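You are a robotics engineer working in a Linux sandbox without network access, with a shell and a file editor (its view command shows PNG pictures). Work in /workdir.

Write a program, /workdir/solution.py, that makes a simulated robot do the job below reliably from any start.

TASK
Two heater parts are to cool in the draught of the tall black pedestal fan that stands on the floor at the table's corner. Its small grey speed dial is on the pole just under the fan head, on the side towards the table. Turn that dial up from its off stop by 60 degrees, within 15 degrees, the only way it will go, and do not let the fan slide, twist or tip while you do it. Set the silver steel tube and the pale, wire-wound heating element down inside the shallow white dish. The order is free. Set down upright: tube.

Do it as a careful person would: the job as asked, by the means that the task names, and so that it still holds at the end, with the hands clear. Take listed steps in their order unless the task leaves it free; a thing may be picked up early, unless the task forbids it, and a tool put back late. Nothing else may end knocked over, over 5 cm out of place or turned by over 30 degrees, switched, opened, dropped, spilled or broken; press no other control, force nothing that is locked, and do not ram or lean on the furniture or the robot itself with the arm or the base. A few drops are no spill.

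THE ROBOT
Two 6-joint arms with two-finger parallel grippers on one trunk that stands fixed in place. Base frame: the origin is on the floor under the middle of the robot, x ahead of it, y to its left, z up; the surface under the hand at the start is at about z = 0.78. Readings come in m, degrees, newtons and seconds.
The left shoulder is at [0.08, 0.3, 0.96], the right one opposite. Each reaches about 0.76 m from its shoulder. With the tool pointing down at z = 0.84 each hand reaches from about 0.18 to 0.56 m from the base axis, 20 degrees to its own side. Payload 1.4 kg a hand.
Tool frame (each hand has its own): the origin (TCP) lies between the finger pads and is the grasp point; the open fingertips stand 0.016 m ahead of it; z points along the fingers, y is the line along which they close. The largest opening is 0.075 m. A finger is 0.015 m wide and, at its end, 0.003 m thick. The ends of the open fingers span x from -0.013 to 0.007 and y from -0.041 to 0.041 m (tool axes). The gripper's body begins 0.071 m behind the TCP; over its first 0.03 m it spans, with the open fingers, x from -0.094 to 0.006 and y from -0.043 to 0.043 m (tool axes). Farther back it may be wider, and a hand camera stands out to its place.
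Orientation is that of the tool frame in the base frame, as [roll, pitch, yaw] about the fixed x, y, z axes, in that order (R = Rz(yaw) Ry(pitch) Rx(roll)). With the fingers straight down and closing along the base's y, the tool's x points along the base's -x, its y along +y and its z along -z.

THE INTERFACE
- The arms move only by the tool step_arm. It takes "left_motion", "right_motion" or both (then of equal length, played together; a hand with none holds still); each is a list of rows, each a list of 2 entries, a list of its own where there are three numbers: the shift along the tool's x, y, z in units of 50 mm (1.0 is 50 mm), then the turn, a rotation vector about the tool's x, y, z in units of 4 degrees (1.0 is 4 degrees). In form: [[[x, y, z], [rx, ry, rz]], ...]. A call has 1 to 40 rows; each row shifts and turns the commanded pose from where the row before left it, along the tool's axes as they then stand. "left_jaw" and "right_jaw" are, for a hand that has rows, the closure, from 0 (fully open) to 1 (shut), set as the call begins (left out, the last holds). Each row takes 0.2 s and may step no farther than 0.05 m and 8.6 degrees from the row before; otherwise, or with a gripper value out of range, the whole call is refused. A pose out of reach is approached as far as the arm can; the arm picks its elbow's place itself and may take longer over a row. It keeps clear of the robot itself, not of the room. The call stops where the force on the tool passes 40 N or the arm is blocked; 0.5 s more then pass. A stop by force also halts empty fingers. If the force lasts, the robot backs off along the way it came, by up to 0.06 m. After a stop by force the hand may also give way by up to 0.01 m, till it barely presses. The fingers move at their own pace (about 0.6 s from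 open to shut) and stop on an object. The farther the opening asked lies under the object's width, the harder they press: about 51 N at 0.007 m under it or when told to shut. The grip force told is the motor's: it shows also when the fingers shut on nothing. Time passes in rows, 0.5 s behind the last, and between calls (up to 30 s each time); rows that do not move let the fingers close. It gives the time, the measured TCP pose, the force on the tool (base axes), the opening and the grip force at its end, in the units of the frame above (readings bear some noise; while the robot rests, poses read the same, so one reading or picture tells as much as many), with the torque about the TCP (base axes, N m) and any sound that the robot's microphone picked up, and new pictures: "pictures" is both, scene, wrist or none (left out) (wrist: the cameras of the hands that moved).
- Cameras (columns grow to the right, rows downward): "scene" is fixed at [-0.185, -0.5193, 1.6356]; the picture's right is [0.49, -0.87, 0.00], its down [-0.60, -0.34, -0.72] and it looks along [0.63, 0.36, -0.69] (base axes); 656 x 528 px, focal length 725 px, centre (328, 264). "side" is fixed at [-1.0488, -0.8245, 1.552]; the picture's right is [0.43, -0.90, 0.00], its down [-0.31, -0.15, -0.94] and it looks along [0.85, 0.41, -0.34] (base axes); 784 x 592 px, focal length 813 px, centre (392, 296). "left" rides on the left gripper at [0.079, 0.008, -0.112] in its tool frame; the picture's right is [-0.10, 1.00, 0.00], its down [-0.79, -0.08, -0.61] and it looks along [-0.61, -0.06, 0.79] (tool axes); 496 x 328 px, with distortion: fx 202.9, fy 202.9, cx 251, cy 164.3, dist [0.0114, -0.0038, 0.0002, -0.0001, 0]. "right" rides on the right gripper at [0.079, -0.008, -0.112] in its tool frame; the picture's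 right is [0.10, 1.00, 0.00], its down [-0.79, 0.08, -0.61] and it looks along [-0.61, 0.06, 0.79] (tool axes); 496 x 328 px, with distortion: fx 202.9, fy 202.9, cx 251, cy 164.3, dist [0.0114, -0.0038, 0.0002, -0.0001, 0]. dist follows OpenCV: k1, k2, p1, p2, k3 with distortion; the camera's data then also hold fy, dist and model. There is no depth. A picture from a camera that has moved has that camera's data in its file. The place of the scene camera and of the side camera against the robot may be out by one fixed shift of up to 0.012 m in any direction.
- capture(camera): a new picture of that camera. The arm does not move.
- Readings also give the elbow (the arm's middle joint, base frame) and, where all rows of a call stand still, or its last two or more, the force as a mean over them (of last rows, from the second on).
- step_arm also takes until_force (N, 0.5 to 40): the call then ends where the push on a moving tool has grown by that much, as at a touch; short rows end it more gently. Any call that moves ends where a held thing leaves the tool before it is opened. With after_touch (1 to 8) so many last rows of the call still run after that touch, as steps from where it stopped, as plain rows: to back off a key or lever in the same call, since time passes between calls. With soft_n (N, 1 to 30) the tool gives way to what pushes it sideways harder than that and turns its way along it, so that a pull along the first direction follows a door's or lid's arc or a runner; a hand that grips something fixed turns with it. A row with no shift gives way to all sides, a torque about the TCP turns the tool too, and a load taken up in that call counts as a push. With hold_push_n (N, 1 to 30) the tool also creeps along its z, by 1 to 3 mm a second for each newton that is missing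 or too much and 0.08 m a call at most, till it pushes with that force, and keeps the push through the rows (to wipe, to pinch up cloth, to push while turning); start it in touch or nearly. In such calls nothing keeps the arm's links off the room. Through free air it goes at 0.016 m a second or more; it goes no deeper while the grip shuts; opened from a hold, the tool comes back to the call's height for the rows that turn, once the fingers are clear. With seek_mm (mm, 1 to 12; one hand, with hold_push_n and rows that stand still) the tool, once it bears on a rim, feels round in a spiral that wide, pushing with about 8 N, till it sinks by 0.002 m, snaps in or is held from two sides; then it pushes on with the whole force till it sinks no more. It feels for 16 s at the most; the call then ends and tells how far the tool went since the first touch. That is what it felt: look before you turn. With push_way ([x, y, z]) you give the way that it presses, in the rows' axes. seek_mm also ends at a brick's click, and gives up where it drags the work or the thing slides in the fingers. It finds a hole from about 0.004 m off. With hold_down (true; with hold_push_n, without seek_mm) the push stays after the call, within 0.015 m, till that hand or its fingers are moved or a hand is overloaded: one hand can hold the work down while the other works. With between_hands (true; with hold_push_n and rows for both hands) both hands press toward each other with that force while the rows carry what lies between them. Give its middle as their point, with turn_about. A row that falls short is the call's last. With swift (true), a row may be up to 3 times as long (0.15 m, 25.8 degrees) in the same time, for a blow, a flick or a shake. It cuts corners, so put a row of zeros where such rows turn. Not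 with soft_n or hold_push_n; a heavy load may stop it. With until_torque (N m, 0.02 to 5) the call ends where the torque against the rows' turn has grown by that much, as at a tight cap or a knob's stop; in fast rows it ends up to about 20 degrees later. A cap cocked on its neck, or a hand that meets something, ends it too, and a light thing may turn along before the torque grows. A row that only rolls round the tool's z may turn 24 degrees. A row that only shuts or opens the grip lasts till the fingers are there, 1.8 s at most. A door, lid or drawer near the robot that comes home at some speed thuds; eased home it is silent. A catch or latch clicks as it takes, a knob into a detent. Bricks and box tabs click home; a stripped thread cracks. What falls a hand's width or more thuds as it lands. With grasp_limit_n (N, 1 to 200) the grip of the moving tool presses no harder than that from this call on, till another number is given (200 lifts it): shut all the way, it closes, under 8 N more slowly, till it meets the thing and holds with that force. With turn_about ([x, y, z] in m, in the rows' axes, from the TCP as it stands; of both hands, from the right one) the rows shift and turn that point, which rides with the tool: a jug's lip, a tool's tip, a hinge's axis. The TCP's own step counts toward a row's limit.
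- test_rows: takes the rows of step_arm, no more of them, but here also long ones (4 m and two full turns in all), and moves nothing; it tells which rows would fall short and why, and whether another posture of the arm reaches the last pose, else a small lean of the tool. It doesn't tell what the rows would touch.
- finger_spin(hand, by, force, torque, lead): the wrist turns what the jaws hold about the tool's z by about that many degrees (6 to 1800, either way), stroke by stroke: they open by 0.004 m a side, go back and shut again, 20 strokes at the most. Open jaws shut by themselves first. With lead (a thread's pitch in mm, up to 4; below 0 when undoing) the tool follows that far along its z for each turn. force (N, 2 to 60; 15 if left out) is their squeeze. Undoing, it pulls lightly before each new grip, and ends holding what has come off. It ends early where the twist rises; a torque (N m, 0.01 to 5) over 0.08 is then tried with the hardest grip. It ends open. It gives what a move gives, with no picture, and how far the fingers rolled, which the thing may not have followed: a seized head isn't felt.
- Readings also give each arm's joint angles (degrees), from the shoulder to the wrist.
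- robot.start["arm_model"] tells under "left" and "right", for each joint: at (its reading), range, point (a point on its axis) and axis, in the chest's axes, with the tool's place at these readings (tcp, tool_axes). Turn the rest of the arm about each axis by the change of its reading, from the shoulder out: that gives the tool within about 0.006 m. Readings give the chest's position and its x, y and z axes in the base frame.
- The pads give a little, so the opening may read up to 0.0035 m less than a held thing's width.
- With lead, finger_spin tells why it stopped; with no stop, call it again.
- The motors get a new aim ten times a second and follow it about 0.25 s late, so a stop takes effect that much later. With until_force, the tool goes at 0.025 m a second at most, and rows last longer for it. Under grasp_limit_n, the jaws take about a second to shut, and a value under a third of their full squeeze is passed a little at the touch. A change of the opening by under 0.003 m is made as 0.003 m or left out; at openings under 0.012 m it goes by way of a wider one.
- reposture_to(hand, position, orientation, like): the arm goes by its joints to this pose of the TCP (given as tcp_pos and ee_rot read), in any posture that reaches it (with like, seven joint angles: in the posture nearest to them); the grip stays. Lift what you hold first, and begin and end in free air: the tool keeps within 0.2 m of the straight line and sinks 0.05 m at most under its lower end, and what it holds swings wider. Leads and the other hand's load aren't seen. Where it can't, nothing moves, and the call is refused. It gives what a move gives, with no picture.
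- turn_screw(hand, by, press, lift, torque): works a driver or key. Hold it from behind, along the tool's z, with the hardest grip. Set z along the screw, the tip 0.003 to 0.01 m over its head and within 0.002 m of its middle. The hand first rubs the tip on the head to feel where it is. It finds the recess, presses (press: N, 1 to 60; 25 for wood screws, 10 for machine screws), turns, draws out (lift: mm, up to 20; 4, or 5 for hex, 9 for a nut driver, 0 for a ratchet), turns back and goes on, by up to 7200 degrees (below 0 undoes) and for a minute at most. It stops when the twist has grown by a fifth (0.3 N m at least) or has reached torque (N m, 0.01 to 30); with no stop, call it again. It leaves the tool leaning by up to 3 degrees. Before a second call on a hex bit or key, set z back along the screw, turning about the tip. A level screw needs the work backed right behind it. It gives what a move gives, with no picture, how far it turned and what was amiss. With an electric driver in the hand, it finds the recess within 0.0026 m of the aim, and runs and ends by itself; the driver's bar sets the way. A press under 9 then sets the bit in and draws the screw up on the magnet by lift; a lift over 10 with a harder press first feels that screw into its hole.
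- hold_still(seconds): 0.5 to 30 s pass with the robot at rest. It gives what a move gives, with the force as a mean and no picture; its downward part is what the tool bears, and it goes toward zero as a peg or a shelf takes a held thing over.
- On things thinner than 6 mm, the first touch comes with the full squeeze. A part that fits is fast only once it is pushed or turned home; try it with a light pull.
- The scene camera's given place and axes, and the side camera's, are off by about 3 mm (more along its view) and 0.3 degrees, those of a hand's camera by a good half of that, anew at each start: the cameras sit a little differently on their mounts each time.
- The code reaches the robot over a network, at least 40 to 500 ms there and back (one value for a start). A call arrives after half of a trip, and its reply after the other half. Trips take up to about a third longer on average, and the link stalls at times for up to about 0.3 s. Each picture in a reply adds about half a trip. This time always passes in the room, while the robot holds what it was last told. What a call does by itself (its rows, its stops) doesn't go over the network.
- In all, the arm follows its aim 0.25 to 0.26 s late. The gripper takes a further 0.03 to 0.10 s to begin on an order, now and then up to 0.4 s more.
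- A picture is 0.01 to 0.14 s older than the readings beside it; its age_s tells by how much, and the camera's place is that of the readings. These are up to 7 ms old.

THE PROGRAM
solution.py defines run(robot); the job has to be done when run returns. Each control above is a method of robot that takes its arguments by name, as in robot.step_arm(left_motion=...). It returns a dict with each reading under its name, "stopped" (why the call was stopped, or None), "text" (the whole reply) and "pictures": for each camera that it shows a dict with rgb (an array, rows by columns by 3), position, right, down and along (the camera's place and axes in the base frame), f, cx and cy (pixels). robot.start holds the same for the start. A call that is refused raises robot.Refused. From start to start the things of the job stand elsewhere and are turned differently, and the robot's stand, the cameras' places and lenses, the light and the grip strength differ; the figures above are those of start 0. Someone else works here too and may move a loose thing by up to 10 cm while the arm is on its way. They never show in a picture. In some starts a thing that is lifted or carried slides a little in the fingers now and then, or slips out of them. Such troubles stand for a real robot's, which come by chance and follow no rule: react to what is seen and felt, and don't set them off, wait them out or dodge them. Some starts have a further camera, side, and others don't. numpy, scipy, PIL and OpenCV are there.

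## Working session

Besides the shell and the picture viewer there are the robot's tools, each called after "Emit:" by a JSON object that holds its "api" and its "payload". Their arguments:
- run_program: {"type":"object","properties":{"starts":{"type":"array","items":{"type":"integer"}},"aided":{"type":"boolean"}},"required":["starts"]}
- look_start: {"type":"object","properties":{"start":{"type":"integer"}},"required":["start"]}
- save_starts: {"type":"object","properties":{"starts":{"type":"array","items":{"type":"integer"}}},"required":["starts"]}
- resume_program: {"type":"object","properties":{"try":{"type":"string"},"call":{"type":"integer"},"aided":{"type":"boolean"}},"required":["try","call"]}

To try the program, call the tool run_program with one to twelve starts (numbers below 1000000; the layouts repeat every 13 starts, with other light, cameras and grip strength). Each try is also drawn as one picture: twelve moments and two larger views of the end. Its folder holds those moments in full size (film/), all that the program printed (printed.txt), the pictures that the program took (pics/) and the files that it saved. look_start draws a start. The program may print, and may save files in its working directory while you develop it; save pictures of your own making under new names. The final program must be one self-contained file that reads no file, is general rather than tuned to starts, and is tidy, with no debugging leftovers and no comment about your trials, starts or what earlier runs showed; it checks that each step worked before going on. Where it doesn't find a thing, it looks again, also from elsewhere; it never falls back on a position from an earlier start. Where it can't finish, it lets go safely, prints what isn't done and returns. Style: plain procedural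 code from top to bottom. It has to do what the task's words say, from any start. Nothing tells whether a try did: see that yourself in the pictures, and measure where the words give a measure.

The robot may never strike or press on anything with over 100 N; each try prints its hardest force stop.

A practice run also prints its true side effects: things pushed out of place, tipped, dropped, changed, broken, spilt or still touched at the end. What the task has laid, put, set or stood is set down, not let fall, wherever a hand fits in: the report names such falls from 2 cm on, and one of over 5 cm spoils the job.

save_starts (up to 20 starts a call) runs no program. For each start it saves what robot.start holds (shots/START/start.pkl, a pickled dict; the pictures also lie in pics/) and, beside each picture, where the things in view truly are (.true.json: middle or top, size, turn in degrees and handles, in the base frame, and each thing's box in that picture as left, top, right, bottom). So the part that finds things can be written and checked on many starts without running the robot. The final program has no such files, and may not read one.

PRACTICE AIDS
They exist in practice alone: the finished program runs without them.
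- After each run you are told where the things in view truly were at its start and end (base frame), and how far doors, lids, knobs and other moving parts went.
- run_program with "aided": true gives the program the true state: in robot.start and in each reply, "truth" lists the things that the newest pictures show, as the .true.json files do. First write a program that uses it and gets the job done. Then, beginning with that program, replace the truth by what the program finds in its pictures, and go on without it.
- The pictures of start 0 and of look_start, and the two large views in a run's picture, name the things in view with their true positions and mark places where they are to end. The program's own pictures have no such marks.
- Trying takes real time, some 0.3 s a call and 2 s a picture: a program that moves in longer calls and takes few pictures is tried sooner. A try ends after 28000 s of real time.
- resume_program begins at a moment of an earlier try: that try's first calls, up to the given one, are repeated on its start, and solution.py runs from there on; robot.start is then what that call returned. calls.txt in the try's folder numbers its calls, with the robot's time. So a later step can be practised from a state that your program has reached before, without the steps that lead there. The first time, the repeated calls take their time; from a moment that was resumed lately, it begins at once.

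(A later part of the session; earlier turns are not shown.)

```bash
cd /workdir; cat src/p6.py src/p9.py; cat dev/solution_wrap.py dev/edit.py dev/final.py dev/d10.py
```

```text
# ---------------------------------------------------------------- taking a part and setting it down


def near(a, b, metres, degrees):
    distance, angle = apart(a, b)
    return distance < metres and angle < degrees


def holding(job, hand):
    """Whether the part is still between the fingers. One that has slipped out must be searched for."""
    name = job["held"]
    if name is not None and opening_of(job, hand) < PART_WIDTH[name] - 0.008:
        debug("dropped", job=job, hand=hand)
        below = np.r_[tool_pose(job, hand)[:2, 3], 0, TABLE_Z, 0, 0]
        job["held"], job["belief"] = None, assume(job["belief"], SLOT[name], below, FRESH[name])
        job["fallen"].add(name)
        forget(job, name)
    return job["held"] is not None


def squared(name, grip):
    """The grip as it is once the jaws have centred the part and lined it up with themselves."""
    closing = unit(grip[:3, 1] * ([1, 1, 0] if name == "tube" else Y))
    return frame(rotmat(np.cross(grip[:3, 1], closing)) @ grip[:3, :3], grip[:3, 3] - closing * (closing @ grip[:3, 3]))


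def take(job, hand, name, aim, choice):
    """Grip a part and lift it. Returns whether it hangs in the fingers. A toppled tube shows too poorly from close by
    to be searched for afresh."""
    grip, opening = open_grip(job, name, aim, place(job, name), choice)
    planned, wanted = place(job, name) @ grip, [] if toppled(name, place(job, name)) else [name]
    set_jaws(job, hand, opening)
    if not travel(job, hand, backed(planned, 0.07)):
        return False
    for back in (0.035, 0):
        seen = name in look(job, hand, wanted) or not wanted
        goal = place(job, name) @ grip
        debug("take", back, seen, job=job, hand=hand, goal=goal)
        if not seen or not near(goal, planned, 0.02, 10) or settle(job, hand, backed(goal, back), 0.003) > 0.007:
            break
    else:
        set_jaws(job, hand, 0, 7, grasp_limit_n=GRIP_FORCE)
        debug("shut", job=job, hand=hand, goal=goal)
        if -0.006 < opening_of(job, hand) - PART_WIDTH[name] < (0.03 if aim == "nearer" else 0.0047):
            job["held"], job["grip"] = name, squared(name, inverse(place(job, name)) @ tool_pose(job, hand))
            job["set down"].discard(name)
            glide(job, hand, shift(HOVER * Z) @ goal, 0.05)
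            debug("lifted", job=job, hand=hand, goal=goal)
            return holding(job, hand)
        set_jaws(job, hand, opening)
    glide(job, hand, backed(planned, 0.07), 0.05)
    forget(job, name)
    return False


def ferry(job, hand, goal):
    """Carry the held part on a level way well within the bench, so that it cannot fall far; failing that, on any way."""
    now, steps = tool_pose(job, hand), np.linspace(0, 1, 25)
    level = link_frames(hand, np.linspace(*solve_joints(hand, np.array([now, goal])), len(steps)))[3] @ inverse(job["grip"])
    level[:, :3, 3] = np.linspace(level[0, :3, 3], level[-1, :3, 3], len(steps))
    bends = np.stack(combos(*[np.linspace(-0.15, 0.15, 11)] * 2, [0.012, 0.035, 0.06]), -1)
    ways = shift(np.sin(np.pi * steps)[:, None] * bends[:, None]) @ level
    free = leeway(job, hand, ways @ job["grip"], opening_of(job, hand))[0]
    x, y, _ = np.moveaxis(carry(inverse(place(job, "bench")), ways[..., :3, 3]), -1, 0)
    crowding, near_edge = np.maximum(1 - free / 0.035, 0), np.maximum(0.1 - np.minimum(x, -y), 0)
    costs = (crowding ** 2 + 5 * near_edge).mean(1) + np.abs(bends) @ [0.3, 0.3, 5]
    costs[free.min(1) < min(0.015, free[0, 0] - 0.002, free[0, -1] - 0.002)] = np.inf
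    debug("ferry", bends[np.argmin(costs)], costs.min().round(2), free[np.argmin(costs)].min().round(3))
    if costs.min() < np.inf and free[0, -1] > 0:
        follow(job, hand, ways[np.argmin(costs)] @ job["grip"])
    else:
        travel(job, hand, goal, 0.008, 0.1)


def lower_to_touch(job, hand, goal):
    """Lower the held part in short steps until it bears on something, which is early if it has slid in the fingers;
    then ease off. Returns whether it does."""
    height, lag = (tool_pose(job, hand) - goal)[2, 3], 0
    for _ in range(16):
        aim = min(height - 0.009, 0.045)
        stopped = glide(job, hand, shift(aim * Z) @ goal, 0.03)
        height = (tool_pose(job, hand) - goal)[2, 3]
        debug("down", round(aim * 1000), job=job, hand=hand, goal=goal)
        lag = lag + height - aim if height - aim > 0.004 else 0
        if stopped or not holding(job, hand) or height < -0.02:
            break
        if lag > 0.005 + min(max(height - 0.004, 0), 0.006):
            send(job, hand, shift((lag - 0.003) * Z) @ job["command"][hand][None])
            return True
    return False


def let_go(job, hand, spot):
    name, values = job["held"], np.r_[values_of(tool_pose(job, hand) @ inverse(job["grip"]))[:3], values_of(spot)[3:]]
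    job["held"], job["belief"] = None, assume(job["belief"], SLOT[name], values, FRESH[name])
    job["set down"].add(name)
    if spot[2, 2] > 0.99:
        job["fallen"].discard(name)
    set_jaws(job, hand, opening_of(job, hand) + LEAVE_ROOM - 0.002, 4)
    debug("open", job=job, hand=hand)
    glide(job, hand, backed(tool_pose(job, hand), 0.06), 0.04)
    if name == "element" and name in job["fallen"]:
        forget(job, name)


def put(job, hand, steps, choices):
    """Carry the held part to its spot, watching the dish, and set it down; failing that, where it was taken."""
    origin, touching = place(job, steps[0][0]), False
    for attempt in range(14):
        dish = place(job, "dish")
        look(job, hand, ["dish"], "both")
        if job["held"] is None:
            return
        moved = "dish" not in job["known"] or not near(dish, place(job, "dish"), 0.012, 6)
        if touching and (attempt > 9 or not moved):
            break
        if touching:
            glide(job, hand, shift(HOVER * Z) @ tool_pose(job, hand), 0.05)
        if moved and attempt < 9:
            look_down_at(job, hand, place(job, "dish")[:3, 3], THINGS)
            find_things(job, hand)
        if not holding(job, hand):
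            return
        spot = origin
        if "dish" in job["known"] and attempt < 9:
            if attempt == 0 or strains(job, hand, steps, choices[None]).max() > 0.95:
                _, tightest, choices = choose(job, hand, steps, choices, 15)
                if tightest > 1.1:
                    _, tightest, choices = choose(job, hand, steps)
                debug("spot", tightest, choices.round(2).tolist())
            if strains(job, hand, steps, choices[None]).max() < 1.2:
                spot = spot_of(job, *steps[0], choices[0])
        goal = spot @ job["grip"]
        debug("put", attempt, job=job, hand=hand, goal=goal)
        touching = near(shift(HOVER * Z) @ goal, tool_pose(job, hand), 0.025, 15) and lower_to_touch(job, hand, goal)
        if not touching and holding(job, hand):
            low = (goal - tool_pose(job, hand))[2, 3] + HOVER
            if low > 0.02:
                glide(job, hand, shift(low * Z) @ tool_pose(job, hand), 0.05)
            ferry(job, hand, shift(HOVER * Z) @ goal)
    else:
        lower_to_touch(job, hand, shift((origin @ job["grip"] - tool_pose(job, hand))[2, 3] * Z) @ tool_pose(job, hand))
    if holding(job, hand):
        let_go(job, hand, spot)


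def in_dish(job, name):
    if name not in job["known"] or "dish" not in job["known"]:
        return False
    pose = inverse(place(job, "dish")) @ place(job, name)
    return wall_gap(pose, name) > -0.004 and pose[2, 2] > 0.98 and pose[2, 3] < DISH_FLOOR + 0.005


def move_parts(job, hand):
    """Set both parts down in the dish, and see them there."""
    doubts = 0
    for attempt in range(14):
        find_things(job, hand)
        if "dish" not in job["known"]:
            return
        look_down_at(job, hand, place(job, "dish")[:3, 3], THINGS)
        if "tube" in job["known"] and toppled("tube", place(job, "tube")) and not missing(job):
            examine_tube(job, hand)
        rolled = "element" in job["fallen"] & set(job["known"]) and not missing(job) and examine_element(job, hand)
        if missing(job):
            continue
        parts = [name for name in PARTS if name in job["known"] and not (in_dish(job, name) and name in job["set down"])]
        if not parts or doubts > 1:
            return
        plan = (rolled and attempt < 9 and plan_roll(job, hand)) or plan_steps(job, hand, parts)
        if plan is None:
            doubts += 1
            for name in parts:
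                forget(job, name)
        elif take(job, hand, *plan[0][0], plan[1][0]):
            put(job, hand, *plan)


# ---------------------------------------------------------------- the job


def withdraw(job, hand):
    home = shift(0.05 * Z) @ read_pose(job["robot"].start, hand)
    rise(job, hand)
    if leeway(job, hand, home[None], opening_of(job, hand))[0][0] > 0.04:
        travel(job, hand, home)


def do_job(job):
    """Returns a list of what is not done. The dial comes last, so that no hand works long beside the running fan."""
    if not find_room(job):
        return ["the bench and the fan were not found, so nothing was touched"]
    hand = nearest_hand(carry(place(job, "bench"), np.array([[0.3, -0.18, 0]]))[0])
    move_parts(job, hand)
    dial_hand = choose_dial_grip(job)[1]
    amiss = turn_dial(job)
    withdraw(job, dial_hand)
    move_parts(job, hand)
    withdraw(job, hand)
    return [amiss] * bool(amiss) + [f"the {name} is not set down in the dish" for name in PARTS if not in_dish(job, name)]


def run(robot):
    amiss = do_job(start_job(robot))
    print("Not done: " + "; ".join(amiss) if amiss else "Done: both parts are in the dish and the dial is turned up.")
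def debug(*a, job=None, hand=None, goal=None):
    if job is not None:
        r = job["reply"]
        a += ("t", r["t"], r["stopped"], "F", r[hand + "_contact_force"], "w", r[hand + "_width"], r[hand + "_finger_force"], r.get("heard", ""))
        if goal is not None:
            now = tool_pose(job, hand)
            a += ("off", ((now[:3, 3] - goal[:3, 3]) * 1000).round(1), round(float(apart(goal, now)[1]), 1))
    print(*a, file=open("debug.txt", "a"))
import sys; sys.path.insert(0,'/workdir/dev')
from ex import *
def run(robot):
    robot=Rec(robot); instrument(); job=start_job(robot)
    try: print(do_job(job))
    except Exception: traceback.print_exc(file=sys.stdout)
    finally: robot.save()
def sub(f,a,b):
    f='/workdir/src/'+f+'.py'; s=open(f).read(); assert s.count(a)==1,(f,a,s.count(a)); open(f,'w').write(s.replace(a,b))
def fn(f,name,new):
    f='/workdir/src/'+f+'.py'; s=open(f).read(); i=s.index('def %s('%name); j=s.find('\n\n\n',i); j=len(s) if j<0 else j
    open(f,'w').write((s[:i]+new.strip('\n')+s[j:] if new else s[:i]+s[j+3:]).rstrip('\n')+'\n')
import re,glob
s='\n\n'.join(open(f).read().strip('\n')+'\n' for f in sorted(glob.glob('/workdir/src/p[0-8]*.py')))
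s=''.join(l for l in s.splitlines(True) if not re.match(r'\s*debug\(',l))
assert 'debug' not in s
open('/workdir/solution.py','w').write(s); compile(s,'s','exec'); print(s.count('\n'),'lines')
from show import *
import json,os
LOG=[]; main.debug=lambda *a,**k: LOG.append(a)
L,K=loadrun('029_start60'); start=dict(L[0][2]); D='../runs/028_start60/pics/'
def pic(n,c):
    p=json.load(open(f'{D}{n}_{c}.json')); p['rgb']=cv2.imread(f'{D}{n}_{c}.png')[...,::-1].copy(); return p
class R: pass
R.start=start; nxt=[]
def send(job,hand,*a,**k): job['reply']=nxt.pop()
main.send=send
align0=main.align; AL=[]
def align_(b,v,n,k,h=()):
    r=align0(b,v,n,k,h)
    if 'fan' in n: AL.append((len(n),round(float(r[0][0][SLOT['fan']][2]),1),int(r[1])))
    return r
main.align=align_
print(L[2][2]['left_tcp_pos'],L[2][2]['left_ee_rot'],L[2][2]['pictures']['left']['position'],pic('003','left')['position'])
for k in K[:3]: print('029',k['state'][SLOT['fan']].round(3))
job0=start_job(R); views0=[make_view(start,n) for n in start['pictures']]; study(job0,views0,OBJECTS[:2]); print('rough',job0['belief'][0][SLOT['fan']].round(3))
for trial in range(int(sys.argv[1]),int(sys.argv[2])):
    rng=np.random.default_rng(trial); job=dict(job0); job['looked']=dict(job0['looked']); last=dict(start); LOG.clear(); AL.clear()
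    def reply(n,hand,w):
        r=dict(last); r['pictures']={c:pic(n,c) for c in ('scene',hand) if os.path.exists(f'{D}{n}_{c}.png')}
        tool=camera_frame(r['pictures'][hand])@inverse(camera_mount(job,hand))
        r[hand+'_tcp_pos']=tool[:3,3]+1e-4*rng.normal(size=3); r[hand+'_ee_rot']=Rotation.from_matrix(tool[:3,:3]).as_euler('xyz',degrees=True)+.04*rng.normal(size=3); r[hand+'_width']=w; last.update(r); return r
    nxt.append(reply('003','left',.0749)); views=views0+photograph(job,'left'); rough=job['belief']
    job['belief'],job['known']=first_belief(start),[]
    for name in OBJECTS[:2]: job['belief']=assume(job['belief'],SLOT[name],rough[0][SLOT[name]],FRESH[name])
    study(job,views,OBJECTS)
    print(trial,job['belief'][0][SLOT['fan']].round(3),np.sqrt(np.diag(job['belief'][1]))[SLOT['fan']][:3].round(4),AL,LOG[-1][1]['fan'],flush=True)
```

```bash
cd /workdir; ls runs | tr '\n' ' ' | cut -c1-3000; ls runs/029_start58 runs/028_start60
```

```text
002_start0 003_start0 003_start8 004_start0 004_start8 005_start0 005_start6 005_start8 006_start0 006_start1 006_start5 007_start0 008_start1 008_start3 008_start5 008_start6 008_start8 009_start9 010_start0 010_start1 010_start5 010_start6 011_start10 011_start11 011_start12 011_start13 011_start14 011_start2 011_start20 011_start3 011_start4 011_start5 011_start7 011_start8 012_start10 012_start11 012_start12 012_start20 012_start3 012_start7 013_start10 014_start10 015_start10 016_start0 016_start12 016_start2 016_start4 016_start5 016_start6 016_start8 016_start9 017_start21 017_start22 017_start23 017_start24 017_start25 017_start26 017_start27 017_start28 017_start29 017_start30 017_start31 017_start32 018_start21 019_start26 020_start26 021_start33 021_start34 021_start35 021_start36 021_start37 021_start38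 021_start39 021_start40 021_start41 021_start42 021_start43 021_start44 022_start45 022_start46 022_start47 022_start48 022_start49 022_start50 022_start51 022_start52 022_start53 022_start54 022_start55 022_start56 024_start46 025_start13 025_start14 025_start15 025_start16 025_start17 025_start18 025_start19 025_start20 025_start21 025_start22 025_start23 025_start24 026_start13 026_start14 026_start15 026_start16 026_start17 026_start19 026_start20 026_start21 026_start22 026_start23 026_start24 026_start25 027_start15 027_start16 027_start26 027_start27 027_start28 027_start29 028_start57 028_start58 028_start59 028_start60 028_start61 028_start62 028_start63 028_start64 028_start65 028_start66 028_start67 028_start68 029_start58 029_start60 030_start60 031_start60 032_start60 033_start60 
runs/028_start60:
calls.txt
film
film.png
pics
printed.txt
solution.py

runs/029_start58:
calls.txt
debug.txt
film
film.png
log.pkl
looks.pkl
pics
printed.txt
solution.py
```

```bash
cd /workdir; for d in runs/017_* runs/021_* runs/029_*; do echo == $d; grep -E "^(pointer|shut|swung)" $d/debug.txt | grep -v "w 0.03[2-9]" | cut -c1-170 | tail -9; done 2>/dev/null | head -150; cat dev/ex.py dev/show.py
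```

```text
== runs/017_start21
shut t 158.3 None F [-0.9, -0.7, 0.6] w 0.0304 21.9  off [-0.6  1.1 -1. ] 0.3
shut t 275.2 None F [-5.9, -3.3, 1.5] w 0.0269 28.9  off [ 1.9  0.4 -0.6] 0.2
swung t 278.3 None F [1.2, 0.1, -2.5] w 0.0269 29.3  off [-0.3  1.2 -0.5] 1.2
shut t 284.7 None F [-1.2, -1.8, 1.1] w 0.0273 29.1  off [-0.3  0.9 -0.6] 0.6
swung t 287.8 None F [-4.1, -3.0, -1.3] w 0.0269 28.4  off [-0.7 -1.  -0.3] 1.3
shut t 296.9 None F [1.8, 1.6, -0.1] w 0.0277 28.1  off [-1.1  1.2  0.5] 1.1
swung t 300.1 None F [-7.7, -4.6, -0.1] w 0.0277 28.5 click off [ 0.3 -0.7 -0.6] 1.3
pointer 58 0.5091781515293653
pointer 56 0.6385913344826426
== runs/017_start22
shut t 78.6 None F [-0.7, 0.9, 1.3] w 0.0304 22.8  off [-0.8 -1.6  0.2] 0.4
shut t 220.9 None F [-4.4, -2.6, 1.7] w 0.0269 29.5  off [ 1.7 -0.5 -0.2] 0.1
swung t 224.2 None F [4.1, 1.3, -3.4] w 0.0269 29.0  off [0.6 0.7 0.2] 0.8
shut t 231.2 None F [-3.0, -1.9, 2.3] w 0.0269 30.5  off [ 0.  -0.  -0.4] 0.5
swung t 234.5 None F [-2.4, -1.0, -2.6] w 0.0265 29.3  off [ 1.4 -1.9  0.1] 0.4
shut t 242.9 None F [-2.6, -0.2, 1.2] w 0.0273 29.2  off [ 0.6 -0.1 -0.2] 0.2
swung t 246.2 None F [-0.4, -0.5, -2.4] w 0.0273 28.8 click off [0.6 0.1 0.2] 0.6
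pointer 59 0.20848968273041915
pointer 56 0.8754127228713474
== runs/017_start23
shut t 81.9 None F [0.3, -0.9, 0.7] w 0.0305 22.0  off [-0.5 -0.3 -1. ] 0.3
shut t 227.9 None F [-8.9, -7.5, 2.6] w 0.0275 30.2  off [ 0.9  0.3 -1. ] 0.5
swung t 231.5 None F [-3.1, -2.0, -2.8] w 0.0275 30.3  off [ 0.9 -0.2  0.1] 0.4
shut t 239.3 None F [-2.4, -2.9, 0.7] w 0.0275 30.9  off [-1.9  1.3 -0.8] 0.2
swung t 242.9 None F [-9.6, -6.5, -1.3] w 0.0275 30.7  off [ 0.4 -1.9  0. ] 0.7
shut t 254.3 None F [1.8, 3.0, -0.1] w 0.027 29.7  off [ 0.3 -0.   0.2] 0.5
swung t 257.8 None F [-4.2, -3.7, -0.8] w 0.0265 29.5 click off [ 0.6 -1.   0.2] 0.4
pointer 143 0.2775792568013236
pointer 56 0.5625023219338736
== runs/017_start24
shut t 139.6 None F [-2.1, 1.5, 1.6] w 0.0304 24.2  off [-1.   0.6 -3.1] 0.7
shut t 204.6 None F [1.2, 0.2, 3.3] w 0.0304 24.5  off [ 2.2  1.5 -0.5] 0.7
shut t 351.3 None F [-3.9, -1.6, 1.4] w 0.0276 30.6  off [ 0.   0.5 -0.7] 0.3
swung t 354.6 None F [1.3, 1.6, -3.2] w 0.0276 30.6  off [ 0.5 -0.1  1. ] 0.4
shut t 361.6 None F [-3.4, -1.1, 2.3] w 0.0276 30.8  off [ 0.2 -0.9 -0.9] 0.6
swung t 365.0 None F [-4.9, -3.3, -2.3] w 0.0276 30.0  off [ 0.4 -1.6  0.9] 0.4
shut t 371.9 None F [-0.3, -0.7, 0.7] w 0.0274 29.0  off [ 0.3  0.9 -0.4] 0.7
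swung t 375.3 None F [2.7, 0.7, -3.0] w 0.0274 29.6 click off [ 1.3 -0.6  0.5] 0.8
pointer 65 0.7435397862438569
== runs/017_start25
swung t 214.5 None F [-7.3, 0.0, -1.8] w 0.0276 29.3  off [-0.2  0.2  2.2] 0.7
shut t 222.8 None F [3.9, -0.8, -0.1] w 0.0276 30.7  off [-0.2  0.1  1.1] 0.6
swung t 226.2 None F [-0.6, -0.4, -1.7] w 0.0276 30.4  off [-0.2  0.7  2.4] 0.4
shut t 233.2 None F [-6.0, -0.6, 1.7] w 0.0276 30.1  off [-0.4 -0.8  0.8] 0.7
swung t 236.6 None F [0.8, -0.5, -1.9] w 0.0276 30.2 click off [-0.6 -0.5  2.7] 0.7
pointer 166 0.3171007810163921
pointer 195 0.2526826112866841
pointer 68 0.507324516012265
pointer 59 0.35213128528099713
== runs/017_start26
shut t 123.8 None F [-0.5, 0.6, 0.6] w 0.0304 24.3  off [-0.2  0.1 -0.7] 0.3
shut t 173.3 None F [-0.4, 0.0, 2.1] w 0.0304 22.1  off [ 0.3 -0.5 -1.1] 0.2
shut t 294.5 None F [-5.6, -4.5, 2.8] w 0.0274 31.1  off [ 0.6  0.2 -0.4] 0.4
swung t 297.7 None F [-3.7, -3.5, -3.2] w 0.0274 31.6  off [-0.6  1.2  0.7] 0.3
shut t 304.0 None F [-1.1, -0.9, 1.4] w 0.0274 30.7  off [ 0.5 -0.9 -0.2] 0.8
swung t 307.2 None F [2.0, 3.2, -2.5] w 0.0274 30.5  off [ 0.6 -1.4  0.8] 0.4
shut t 313.7 None F [-4.0, -3.2, 2.0] w 0.0277 30.2  off [-1.   1.2 -0.3] 0.5
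swung t 316.9 None F [-2.1, -0.5, -2.5] w 0.0277 30.5 click off [ 0.  -1.   0.7] 0.5
pointer 57 0.7324313160137015
== runs/017_start27
swung t 304.6 None F [0.6, 1.1, -3.2] w 0.0276 28.0  off [-0.8  0.5  0.3] 0.3
shut t 314.8 None F [-1.2, -0.6, 1.3] w 0.0272 28.2  off [-0.2  0.1 -0.9] 0.3
swung t 318.0 None F [-0.9, -0.4, -2.2] w 0.0272 28.9  off [-0.3 -0.3  0.3] 0.2
shut t 327.1 None F [2.9, 1.8, -0.1] w 0.0276 29.8  off [-1.3 -0.8 -0.1] 0.5
swung t 330.3 None F [-0.8, -1.4, -1.6] w 0.0276 29.7 click off [-1.3 -1.   0.6] 0.2
pointer 195 0.3144334016105715
pointer 62 0.3351368781555061
pointer -15 0.22266211120197124
pointer 172 0.34558826356086175
== runs/017_start28
shut t 81.5 None F [1.6, -0.3, 1.3] w 0.0304 21.3  off [-0.5  0.5 -2.2] 0.5
shut t 241.1 None F [-1.7, -2.0, 1.0] w 0.0276 28.9  off [-0.  -0.1 -0.4] 0.4
swung t 244.8 None F [-2.0, -1.3, -2.6] w 0.0276 29.2  off [ 0.6 -0.   0.8] 0.4
shut t 252.3 None F [-1.3, -3.0, 1.0] w 0.0276 30.9  off [-0.6 -0.7 -0.5] 0.5
swung t 256.0 None F [-0.5, -1.6, -3.3] w 0.0276 30.9  off [-0.2 -0.9  1.5] 0.4
shut t 268.1 None F [2.4, 3.0, 0.5] w 0.0276 30.1  off [-0.4 -0.4  0.6] 0.3
swung t 271.6 None F [-2.4, -1.7, -0.1] w 0.0276 30.4 click off [ 0.2 -0.9  0.7] 0.5
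pointer 58 0.527232591334584
pointer 62 0.816906112561018
== runs/017_start29
shut t 81.1 None F [-1.9, 0.9, 1.5] w 0.0305 22.8  off [-2.1 -0.  -1.2] 0.4
shut t 213.1 None F [-4.7, -3.3, 2.3] w 0.0272 30.8  off [ 1.   0.4 -1.1] 0.1
swung t 216.4 None F [-7.7, -5.9, -1.9] w 0.0272 30.1  off [-0.1  2.  -0.6] 0.4
shut t 224.7 None F [-4.0, -3.6, 2.3] w 0.0273 31.4  off [-0.1  0.1 -1.2] 0.2
swung t 228.0 None F [-2.0, -1.2, -2.1] w 0.0274 31.1  off [ 0.4 -0.3 -0.4] 0.4
shut t 234.9 None F [-3.8, -2.6, 1.6] w 0.0274 30.8  off [-0.7  0.5 -1.1] 0.1
swung t 238.3 None F [-3.2, -2.2, -1.4] w 0.0274 30.5 click off [ 0.6 -0.9 -0.3] 0.1
pointer 145 0.2675757080796408
pointer 58 0.7410752294971452
== runs/017_start30
shut t 109.5 None F [-3.2, 0.5, 0.9] w 0.0303 21.3  off [ 2.1 -0.4  1. ] 0.3
shut t 235.9 None F [-4.3, -2.5, 2.1] w 0.0273 28.1  off [0.6 1.7 0.3] 0.3
swung t 239.2 None F [0.3, 0.1, -4.1] w 0.0273 28.4  off [-0.2  1.7  1.2] 0.7
shut t 247.0 None F [-1.8, -1.8, 1.9] w 0.0273 28.7  off [-0.   1.5  0.3] 0.5
swung t 250.2 None F [-0.9, 0.4, -3.2] w 0.0273 28.6  off [0.2 0.3 0.8] 0.4
shut t 257.0 None F [-4.5, -1.9, 2.5] w 0.027 28.9  off [-0.4 -1.1  0.1] 0.8
swung t 260.2 None F [-5.5, -3.0, -1.5] w 0.027 29.1 click off [ 0.1 -2.   1. ] 0.5
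pointer 61 0.7795425450081769
== runs/017_start31
shut t 102.7 None F [4.0, -0.3, 2.8] w 0.0304 23.0  off [ 0.1  1.  -0.8] 0.5
shut t 174.2 None F [0.6, 1.0, 1.3] w 0.0304 21.9  off [-0.8  0.2 -1.1] 0.3
shut t 321.1 None F [-4.9, 0.3, 1.4] w 0.0274 29.2  off [ 1.1 -0.2 -0.5] 0.7
swung t 324.8 None F [-10.4, 1.8, -1.3] w 0.0274 29.2  off [-0.3 -0.5  1.1] 0.7
shut t 337.3 None F [-7.2, 0.1, 2.1] w 0.0274 28.9  off [-0.2  0.2 -1.2] 0.3
swung t 340.9 None F [2.6, 0.3, -4.9] w 0.0274 28.4  off [-1.6 -0.1  1.9] 0.3
shut t 350.1 None F [0.5, -0.8, 2.0] w 0.0276 28.6  off [ 0.1  0.5 -0.3] 0.4
swung t 353.7 None F [-4.2, -0.2, -2.0] w 0.0276 28.8 click off [-0.6  0.6  1.3] 0.7
pointer 62 0.7690623668185156
== runs/017_start32
shut t 220.5 None F [-3.4, 0.4, 1.0] w 0.0269 31.0  off [1.3 1.3 0.8] 0.6
swung t 223.8 None F [-1.4, 0.0, -4.2] w 0.0269 31.0  off [-0.1  0.5 -0.5] 0.9
shut t 230.6 None F [1.0, -0.8, 1.3] w 0.0269 26.7  off [0.  0.3 0.9] 0.6
swung t 233.8 None F [-2.7, 0.2, -3.1] w 0.0269 26.9  off [-0.4  0.1 -0.2] 0.3
shut t 243.4 None F [1.5, -1.2, -0.4] w 0.0269 26.5  off [0.1 0.4 1.3] 0.5
swung t 246.7 None F [-8.8, 1.0, -0.3] w 0.0269 26.4 click off [-0.1  1.1 -0.4] 1.1
pointer 8 0.34565709180014315
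pointer 173 0.46679761668991254
pointer 65 0.9288696334071477
== runs/021_start33
shut t 81.9 None F [-3.5, 1.4, 1.7] w 0.0305 22.2  off [-0.2  0.7  0.8] 0.4
shut t 221.6 None F [-6.3, 2.1, 2.3] w 0.0274 30.6  off [ 0.8 -0.2 -0.5] 0.2
swung t 225.3 None F [-4.5, 0.4, -3.0] w 0.0274 30.1  off [-0.6  0.6  1.2] 0.5
shut t 232.7 None F [-6.4, 2.7, 2.3] w 0.0277 29.6  off [ 0.1 -0.8 -0.5] 0.4
swung t 236.1 None F [4.3, -3.0, -3.2] w 0.0277 29.5  off [-1.5  0.3  1.5] 0.5
shut t 248.7 None F [5.8, -1.4, 0.4] w 0.0277 29.9  off [-1.6  1.9  0.6] 0.2
swung t 252.2 None F [-7.6, 3.7, -0.5] w 0.0277 29.2 click off [-2.3  2.1  0.8] 1.4
pointer 61 0.7620410195721538
== runs/021_start34
shut t 77.1 None F [-0.6, -1.3, 1.0] w 0.0305 21.8  off [ 0.8  0.2 -0.6] 0.3
shut t 197.5 None F [-2.3, -2.3, 1.6] w 0.0275 28.0  off [ 0.4  0.2 -1.3] 0.5
swung t 200.7 None F [10.0, 8.0, -4.5] w 0.0275 28.3  off [-0.7  1.5  1. ] 0.9
shut t 210.8 None F [-3.5, -3.3, -0.6] w 0.0275 29.2  off [-0.2  1.5 -0.2] 0.9
swung t 214.0 None F [2.6, 1.6, 0.2] w 0.0275 28.9  off [0.4 1.7 0.5] 1.1
shut t 221.7 None F [-3.4, -3.6, 1.7] w 0.0275 29.8  off [-1.1  1.4 -1.2] 0.4
swung t 224.9 None F [-5.5, -4.3, -2.0] w 0.0275 29.3 click off [-0.7  0.8  0.1] 0.9
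pointer 61 0.9526432814087061
== runs/021_start35
shut t 83.5 None F [-1.4, 0.1, 0.9] w 0.0303 22.7  off [-1.1  0.6 -2.2] 0.4
shut t 228.9 None F [-3.6, -1.0, 1.5] w 0.0273 28.6  off [ 1.3  1.  -0.7] 0.3
swung t 232.1 None F [2.7, 2.4, -3.4] w 0.0273 28.2  off [0.8 1.1 0.1] 0.3
shut t 242.2 None F [0.9, 1.4, -0.5] w 0.0273 29.5  off [0.2 0.8 0.7] 0.6
swung t 245.4 None F [5.9, 4.3, -0.3] w 0.0273 29.6  off [ 1. -1.  1.] 0.6
shut t 254.1 None F [2.2, 1.9, 0.3] w 0.0273 29.7  off [ 0.5 -0.4  0.4] 0.6
swung t 257.3 None F [6.9, 3.4, -0.4] w 0.0273 29.7 click off [ 0.5 -0.7  0.6] 0.5
pointer 64 0.9536368055843905
== runs/021_start36
shut t 79.1 None F [-0.5, -0.5, 1.1] w 0.0302 22.1  off [-1.3  1.2 -1.7] 0.4
shut t 211.7 None F [-2.8, -2.2, 1.3] w 0.0274 32.4  off [-0.1 -0.   0. ] 0.3
swung t 215.1 None F [0.1, 0.6, -2.2] w 0.0274 32.0  off [ 0.5 -0.4  1.4] 0.5
import sys; sys.path.insert(0,'/workdir/dev')
from tv import *
import traceback
class Rec:
    """logs calls, and the belief after each look"""
    def __init__(s,robot):
        s.r=robot; s.start=robot.start; s.Refused=robot.Refused; s.log=[('start',{},robot.start)]; s.looks=[]
    def __getattr__(s,n):
        f=getattr(s.r,n)
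        def g(**k):
            r=f(**k); s.log.append((n,k,r)); return r
        return g
    def save(s):
        pickle.dump(s.log,open('log.pkl','wb')); pickle.dump(s.looks,open('looks.pkl','wb'))
def instrument(nodside=False):
    study0=main.study
    def study(job,views,wanted=()):
        R=job['robot']; before={k:v for k,v in job.items() if k not in('robot','reply')}; before=pickle.loads(pickle.dumps(before))
        out=study0(job,views,wanted); st=job['belief'][0]
        R.looks.append(dict(call=len(R.log)-1,before=before,state=st,known=list(job['known']),held=job['held'],wanted=list(wanted),seen=out))
        T=truth(job['reply'].get('truth',[])); s=''
        for k in THINGS:
            if k in T and k in job['known']:
                c=carry(place(job,k),np.array([[0,0,{'tube':.0475,'element':.0155,'dish':.017}[k]]]))[0]
                s+=' %s %s'%(k[:2],((c-T[k]['centre'])*1000).round().astype(int).tolist())
        debug('LOOK',len(R.looks)-1,'call',len(R.log)-1,'t',job['reply']['t'],'seen',[n[:2] for n in out],s)
        return out
    main.study=study
def resume_job(robot,run,look):
    """robot: Rec. job as it was after the given look of an earlier try (resume at that look's call)"""
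    L=pickle.load(open(f'/workdir/runs/{run}/log.pkl','rb')); k=pickle.load(open(f'/workdir/runs/{run}/looks.pkl','rb'))[look]
    now=robot.start; robot.start=L[0][2]; job=start_job(robot); job.update(k['before']); job['reply']=now
    robot.log=[L[0],('resume',{},now)]
    return job,k
def inject_drop(job,share_tube=0.7):
    """rehearsal only: open the jaws once in the middle of a carry"""
    rng=np.random.default_rng(int(job['reply']['pictures']['right']['rgb'].sum())%100000)
    todo={'name':'tube' if rng.random()<share_tube else 'element','f':rng.uniform(.15,1.1)}
    follow0=main.follow
    def follow(job,hand,poses,speed=0.1,**o):
        if job['held']==todo['name'] and job['held'] and len(poses)>=30:
            todo['name']=None; i=int(min(todo['f'],1)*len(poses)); debug('INJECT',job['held'],todo['f'])
            follow0(job,hand,poses[:max(i-3,1)],speed)
            follow0(job,hand,poses[max(i-3,1):i+4],speed,opening=0.058); set_jaws(job,hand,0,4); return 'dropped'
        return follow0(job,hand,poses,speed,**o)
    main.follow=follow
from tv import *
def loadrun(run):
    return pickle.load(open(f'/workdir/runs/{run}/log.pkl','rb')),pickle.load(open(f'/workdir/runs/{run}/looks.pkl','rb'))
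if __name__=='__main__':
    L,K=loadrun(sys.argv[1]); ims=[]
    for a in sys.argv[2:]:
        i,_,cam=a.partition(':'); k=K[int(i)]; r=L[k['call']][2]
        cam=cam or [h for h in HANDS if h in r['pictures']][0]
        im=overlay(make_view(r,cam),k['state'],k['known'],k=1.0 if cam not in HANDS else 1.2); cv2.putText(im,a,(5,20),0,.6,(0,255,255)); ims.append(im)
    cv2.imwrite('/workdir/v/a.png',grid(ims,min(3,len(ims))))
```

```bash
cd /workdir; tail -32 runs/029_start58/debug.txt | cut -c1-220; echo; tail -30 runs/029_start60/debug.txt | cut -c1-220; tail -50 runs/028_start60/calls.txt | cut -c1-200
```

```text
ferry [-0.09   0.     0.012] 0.13 0.039
tally {'bench': [87.0, 110.0], 'fan': [148.0, 208.0], 'dish': [130.0, 164.0], 'element': [80.0, 99.0]}
LOOK 12 call 41 t 150.9 seen ['be', 'fa', 'di', 'el']  di [4, 3, 0] el [4, 4, 1] tu [7, 7, 3]
put 1 t 150.9 None F [-3.0, 6.8, -1.5] w 0.0377 22.0  off [-2.5  1.8 64.1] 1.7
down 45 t 154.0 None F [5.8, -9.7, 0.8] w 0.0377 21.0  off [ 0.6  1.6 44.2] 0.4
down 35 t 155.4 None F [-0.5, 4.1, -0.1] w 0.0377 21.0  off [-1.3  0.8 34.6] 0.4
down 26 t 156.8 None F [1.1, -4.1, 0.7] w 0.0377 20.9  off [ 0.9  0.5 23. ] 0.3
down 14 t 158.2 None F [0.5, -0.6, -0.2] w 0.0377 20.6  off [-0.7 -0.1 14. ] 0.1
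down 5 t 159.5 None F [0.5, -1.9, 2.5] w 0.0377 21.3  off [ 0.9 -0.8  9.1] 0.4
down 0 t 160.9 None F [1.1, -2.0, 1.8] w 0.0377 20.9  off [ 1.  -1.   0.2] 0.3
down -9 t 162.4 None F [4.3, -7.9, 5.4] w 0.0377 21.7  off [ 1.6 -4.3  0.3] 1.2
tally {'bench': [92.0, 117.0], 'fan': [149.0, 208.0], 'dish': [114.0, 154.0], 'element': [91.0, 136.0]}
LOOK 13 call 50 t 164.0 seen ['be', 'fa', 'di', 'el']  di [3, 3, 0] el [4, 3, 1] tu [4, 4, 1]
open t 166.7 None F [-1.2, 2.7, 0.6] w 0.0558 0.0 
tally {'bench': [88.0, 109.0], 'fan': [154.0, 210.0], 'dish': [154.0, 182.0], 'element': [102.0, 128.0], 'tube': [31.0, 52.0]}
find tube [  0.299  -0.833 -13.097   0.784   0.001   0.018] 17 [34. 53.] [16, 15, 17, -3, 16]
LOOK 14 call 55 t 176.2 seen ['be', 'fa', 'di', 'el', 'tu']  di [4, 3, 0] el [4, 3, 0] tu [5, 5, 0]
fan [111. 167.] [   0.642   -0.422 -105.061    0.       0.002   -0.015] [-0.2  0.   0.4 -2.4 -1.6  2.2 -0.  -0.2  0.1 -0.2  0.1 -0.1]
fan [53. 86.] [   0.642   -0.422 -105.062    0.      -0.001   -0.014] [-0.2 -0.   0.4 -2.5 -1.6  2.2 -0.1 -0.2 -0.2 -0.2  0.1  0.1]
fan [51. 81.] [   0.642   -0.422 -105.057    0.      -0.002   -0.014] [-0.2 -0.1  0.4 -2.5 -1.6  2.2 -0.3 -0.2 -0.2 -0.1  0.4  0. ]
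fan [39. 75.] [   0.642   -0.422 -105.055    0.      -0.002   -0.013] [-0.3 -0.1  0.5 -2.4 -1.6  2.2 -0.2 -0.2 -0.3  0.1  0.3 -0.1]
shut t 210.3 None F [0.0, 1.0, 2.4] w 0.0272 30.9  off [0.9 1.1 0.8] 0.9
swung t 213.6 None F [-8.5, 0.8, 0.4] w 0.0275 32.1 click off [-2.8  3.3  2.4] 1.8
shut t 222.7 None F [-2.0, 0.5, -0.3] w 0.0272 26.9  off [1.9 0.1 1.3] 0.5
swung t 225.8 None F [0.4, -1.0, 0.1] w 0.0272 26.4  off [1.6 1.4 0.5] 2.2
shut t 234.8 None F [-0.7, 0.1, -0.9] w 0.0275 25.5  off [0.2 0.9 1.4] 0.6
swung t 238.0 None F [-3.9, -0.8, -1.9] w 0.0275 26.2  off [0.1 0.4 1.2] 0.5
fan [107. 141.] [   0.642   -0.422 -105.052    0.      -0.003   -0.014] [-0.3 -0.1  0.4 -2.4 -1.6  2.2 -0.  -0.  -0.  -0.1  0.1  0. ]
pointer 41 0.9174555676120234
tally {'bench': [84.0, 104.0], 'fan': [187.0, 252.0], 'dish': [206.0, 236.0], 'element': [83.0, 109.0], 'tube': [87.0, 131.0]}
find tube [   0.3     -0.834 -185.562    0.784   -0.001    0.023] 40 [ 73. 109.] [39, 39, 40, 38, 39]
LOOK 15 call 89 t 262.7 seen ['be', 'fa', 'di', 'el', 'tu']  di [5, 3, 0] el [4, 3, 1] tu [5, 3, 0]

tally {'bench': [73.0, 78.0], 'fan': [127.0, 176.0], 'dish': [112.0, 138.0], 'element': [58.0, 78.0]}
LOOK 12 call 38 t 137.2 seen ['be', 'fa', 'di', 'el']  di [3, 1, 0] el [2, 0, 1] tu [1, 4, 0]
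put 1 t 137.2 None F [-6.2, -0.1, -1.8] w 0.0378 20.9  off [ 1.1 -2.8 72.3] 0.6
down 45 t 140.5 None F [-0.3, -0.7, 1.1] w 0.0378 20.9  off [-1.   0.5 43.3] 0.4
down 34 t 141.9 None F [0.0, 0.3, 0.6] w 0.0378 21.5  off [-0.5  0.  34.9] 0.2
down 26 t 143.2 None F [-0.8, 0.4, 0.9] w 0.0378 21.5  off [ 0.5  0.1 26.2] 0.2
down 17 t 144.6 None F [1.0, -0.2, 1.5] w 0.0378 21.4  off [ 0.5 -0.1 16.3] 0.4
down 7 t 146.1 None F [5.2, 0.7, -0.2] w 0.0378 21.5  off [-1.5 -1.4  6.5] 0.2
down -3 t 147.5 None F [-0.9, -0.4, 1.1] w 0.0378 20.9  off [ 0.3  1.  -0.3] 0.1
down -9 t 148.9 None F [0.4, 0.9, 5.0] w 0.0378 21.3  off [ 1.7 -0.9 -0.8] 0.5
tally {'bench': [68.0, 72.0], 'fan': [128.0, 176.0], 'dish': [146.0, 176.0], 'element': [43.0, 59.0]}
LOOK 13 call 47 t 150.4 seen ['be', 'fa', 'di', 'el']  di [2, 0, 0] el [2, 0, 0] tu [1, 1, -1]
open t 153.1 None F [0.8, -1.0, 2.2] w 0.056 0.1 
tally {'bench': [98.0, 111.0], 'fan': [132.0, 181.0], 'dish': [154.0, 174.0], 'element': [91.0, 109.0], 'tube': [57.0, 113.0]}
find tube [ 0.568 -0.386 89.692  0.784  0.026 -0.022] 22 [52. 97.] [20, 22, 19, 20, 20]
LOOK 14 call 52 t 164.3 seen ['be', 'fa', 'di', 'el', 'tu']  di [2, 0, 0] el [2, 0, 0] tu [2, 0, 1]
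fan [127. 169.] [  0.653   0.2   -60.64   -0.      0.055  -0.01 ] [ 0.4  0.1 -0.1 -0.4  1.5 -2.1  0.   0.1  0.2  0.1  0.  -0.1]
fan [50. 83.] [  0.653   0.2   -60.633  -0.      0.058  -0.01 ] [ 0.4  0.1  0.  -0.5  1.5 -2.2 -0.   0.1  0.2  0.1  0.  -0.1]
fan [55. 84.] [  0.653   0.2   -60.634  -0.      0.056  -0.009] [ 0.3  0.1  0.  -0.4  1.5 -2.2 -0.1  0.1  0.1  0.2  0.1  0. ]
fan [32. 67.] [  0.653   0.2   -60.631  -0.      0.054  -0.009] [ 0.3  0.   0.1 -0.5  1.5 -2.2 -0.   0.1  0.1  0.3  0.2  0. ]
shut t 197.1 None F [-4.1, -3.2, 2.4] w 0.0273 28.3  off [ 1.2 -0.7 -0.4] 0.7
swung t 200.3 None F [-5.4, -3.6, -1.5] w 0.0273 28.7  off [0.2 0.8 0.4] 0.4
shut t 207.0 None F [-1.5, -1.1, 1.4] w 0.0273 29.3  off [-1.1 -1.4 -0.4] 1.1
swung t 210.2 None F [0.9, -0.2, -1.8] w 0.0273 28.3  off [-0.1 -1.9  1. ] 0.7
shut t 220.3 None F [-1.0, -1.0, 2.4] w 0.0276 27.4  off [ 0.3 -0.8 -0.6] 0.5
swung t 223.6 None F [10.6, 7.5, -2.7] w 0.0276 28.1 click off [-1.3  0.7  1.1] 0.4
fan [114. 158.] [  0.653   0.2   -60.627  -0.      0.053  -0.009] [ 0.3  0.   0.2 -0.5  1.5 -2.2 -0.2  0.1  0.1  0.1  0.1 -0.1]
pointer 63 0.8244917527334712
tally {'bench': [91.0, 96.0], 'fan': [120.0, 176.0], 'dish': [146.0, 159.0], 'element': [70.0, 81.0], 'tube': [26.0, 41.0]}
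LOOK 15 call 83 t 250.7 seen ['be', 'fa', 'di', 'el', 'tu']  di [2, 0, 0] el [2, 1, 0] tu [3, 1, 1]
58 174.9 s step_arm
59 180.8 s step_arm
60 181.6 s step_arm
61 184.0 s step_arm
62 184.8 s step_arm
63 187.0 s step_arm
64 187.8 s step_arm
65 190.6 s step_arm
66 193.8 s step_arm
67 195.5 s step_arm
68 198.1 s step_arm
69 199.3 s step_arm
70 201.8 s step_arm
71 205.0 s step_arm
72 206.4 s step_arm
73 209.1 s step_arm
74 210.3 s step_arm
75 211.4 s step_arm
76 212.6 s step_arm
77 215.2 s step_arm
78 218.3 s step_arm
79 219.7 s step_arm
80 222.4 s step_arm
81 229.6 s step_arm
82 230.3 s step_arm
83 236.6 s step_arm
84 237.3 s step_arm
85 239.8 s step_arm
86 240.6 s step_arm
87 242.9 s step_arm
88 243.6 s step_arm
89 245.1 s step_arm
90 246.3 s step_arm
91 247.4 s step_arm
92 250.0 s step_arm
93 252.4 s step_arm
94 253.7 s step_arm
95 255.9 s step_arm
96 257.1 s step_arm
97 260.1 s step_arm
98 262.5 s step_arm
99 263.8 s step_arm
100 266.4 s step_arm
101 273.4 s step_arm
102 274.1 s step_arm
103 276.9 s step_arm
104 284.0 s step_arm
105 288.3 s step_arm
106 289.1 s step_arm
107 294.7 s step_arm
```

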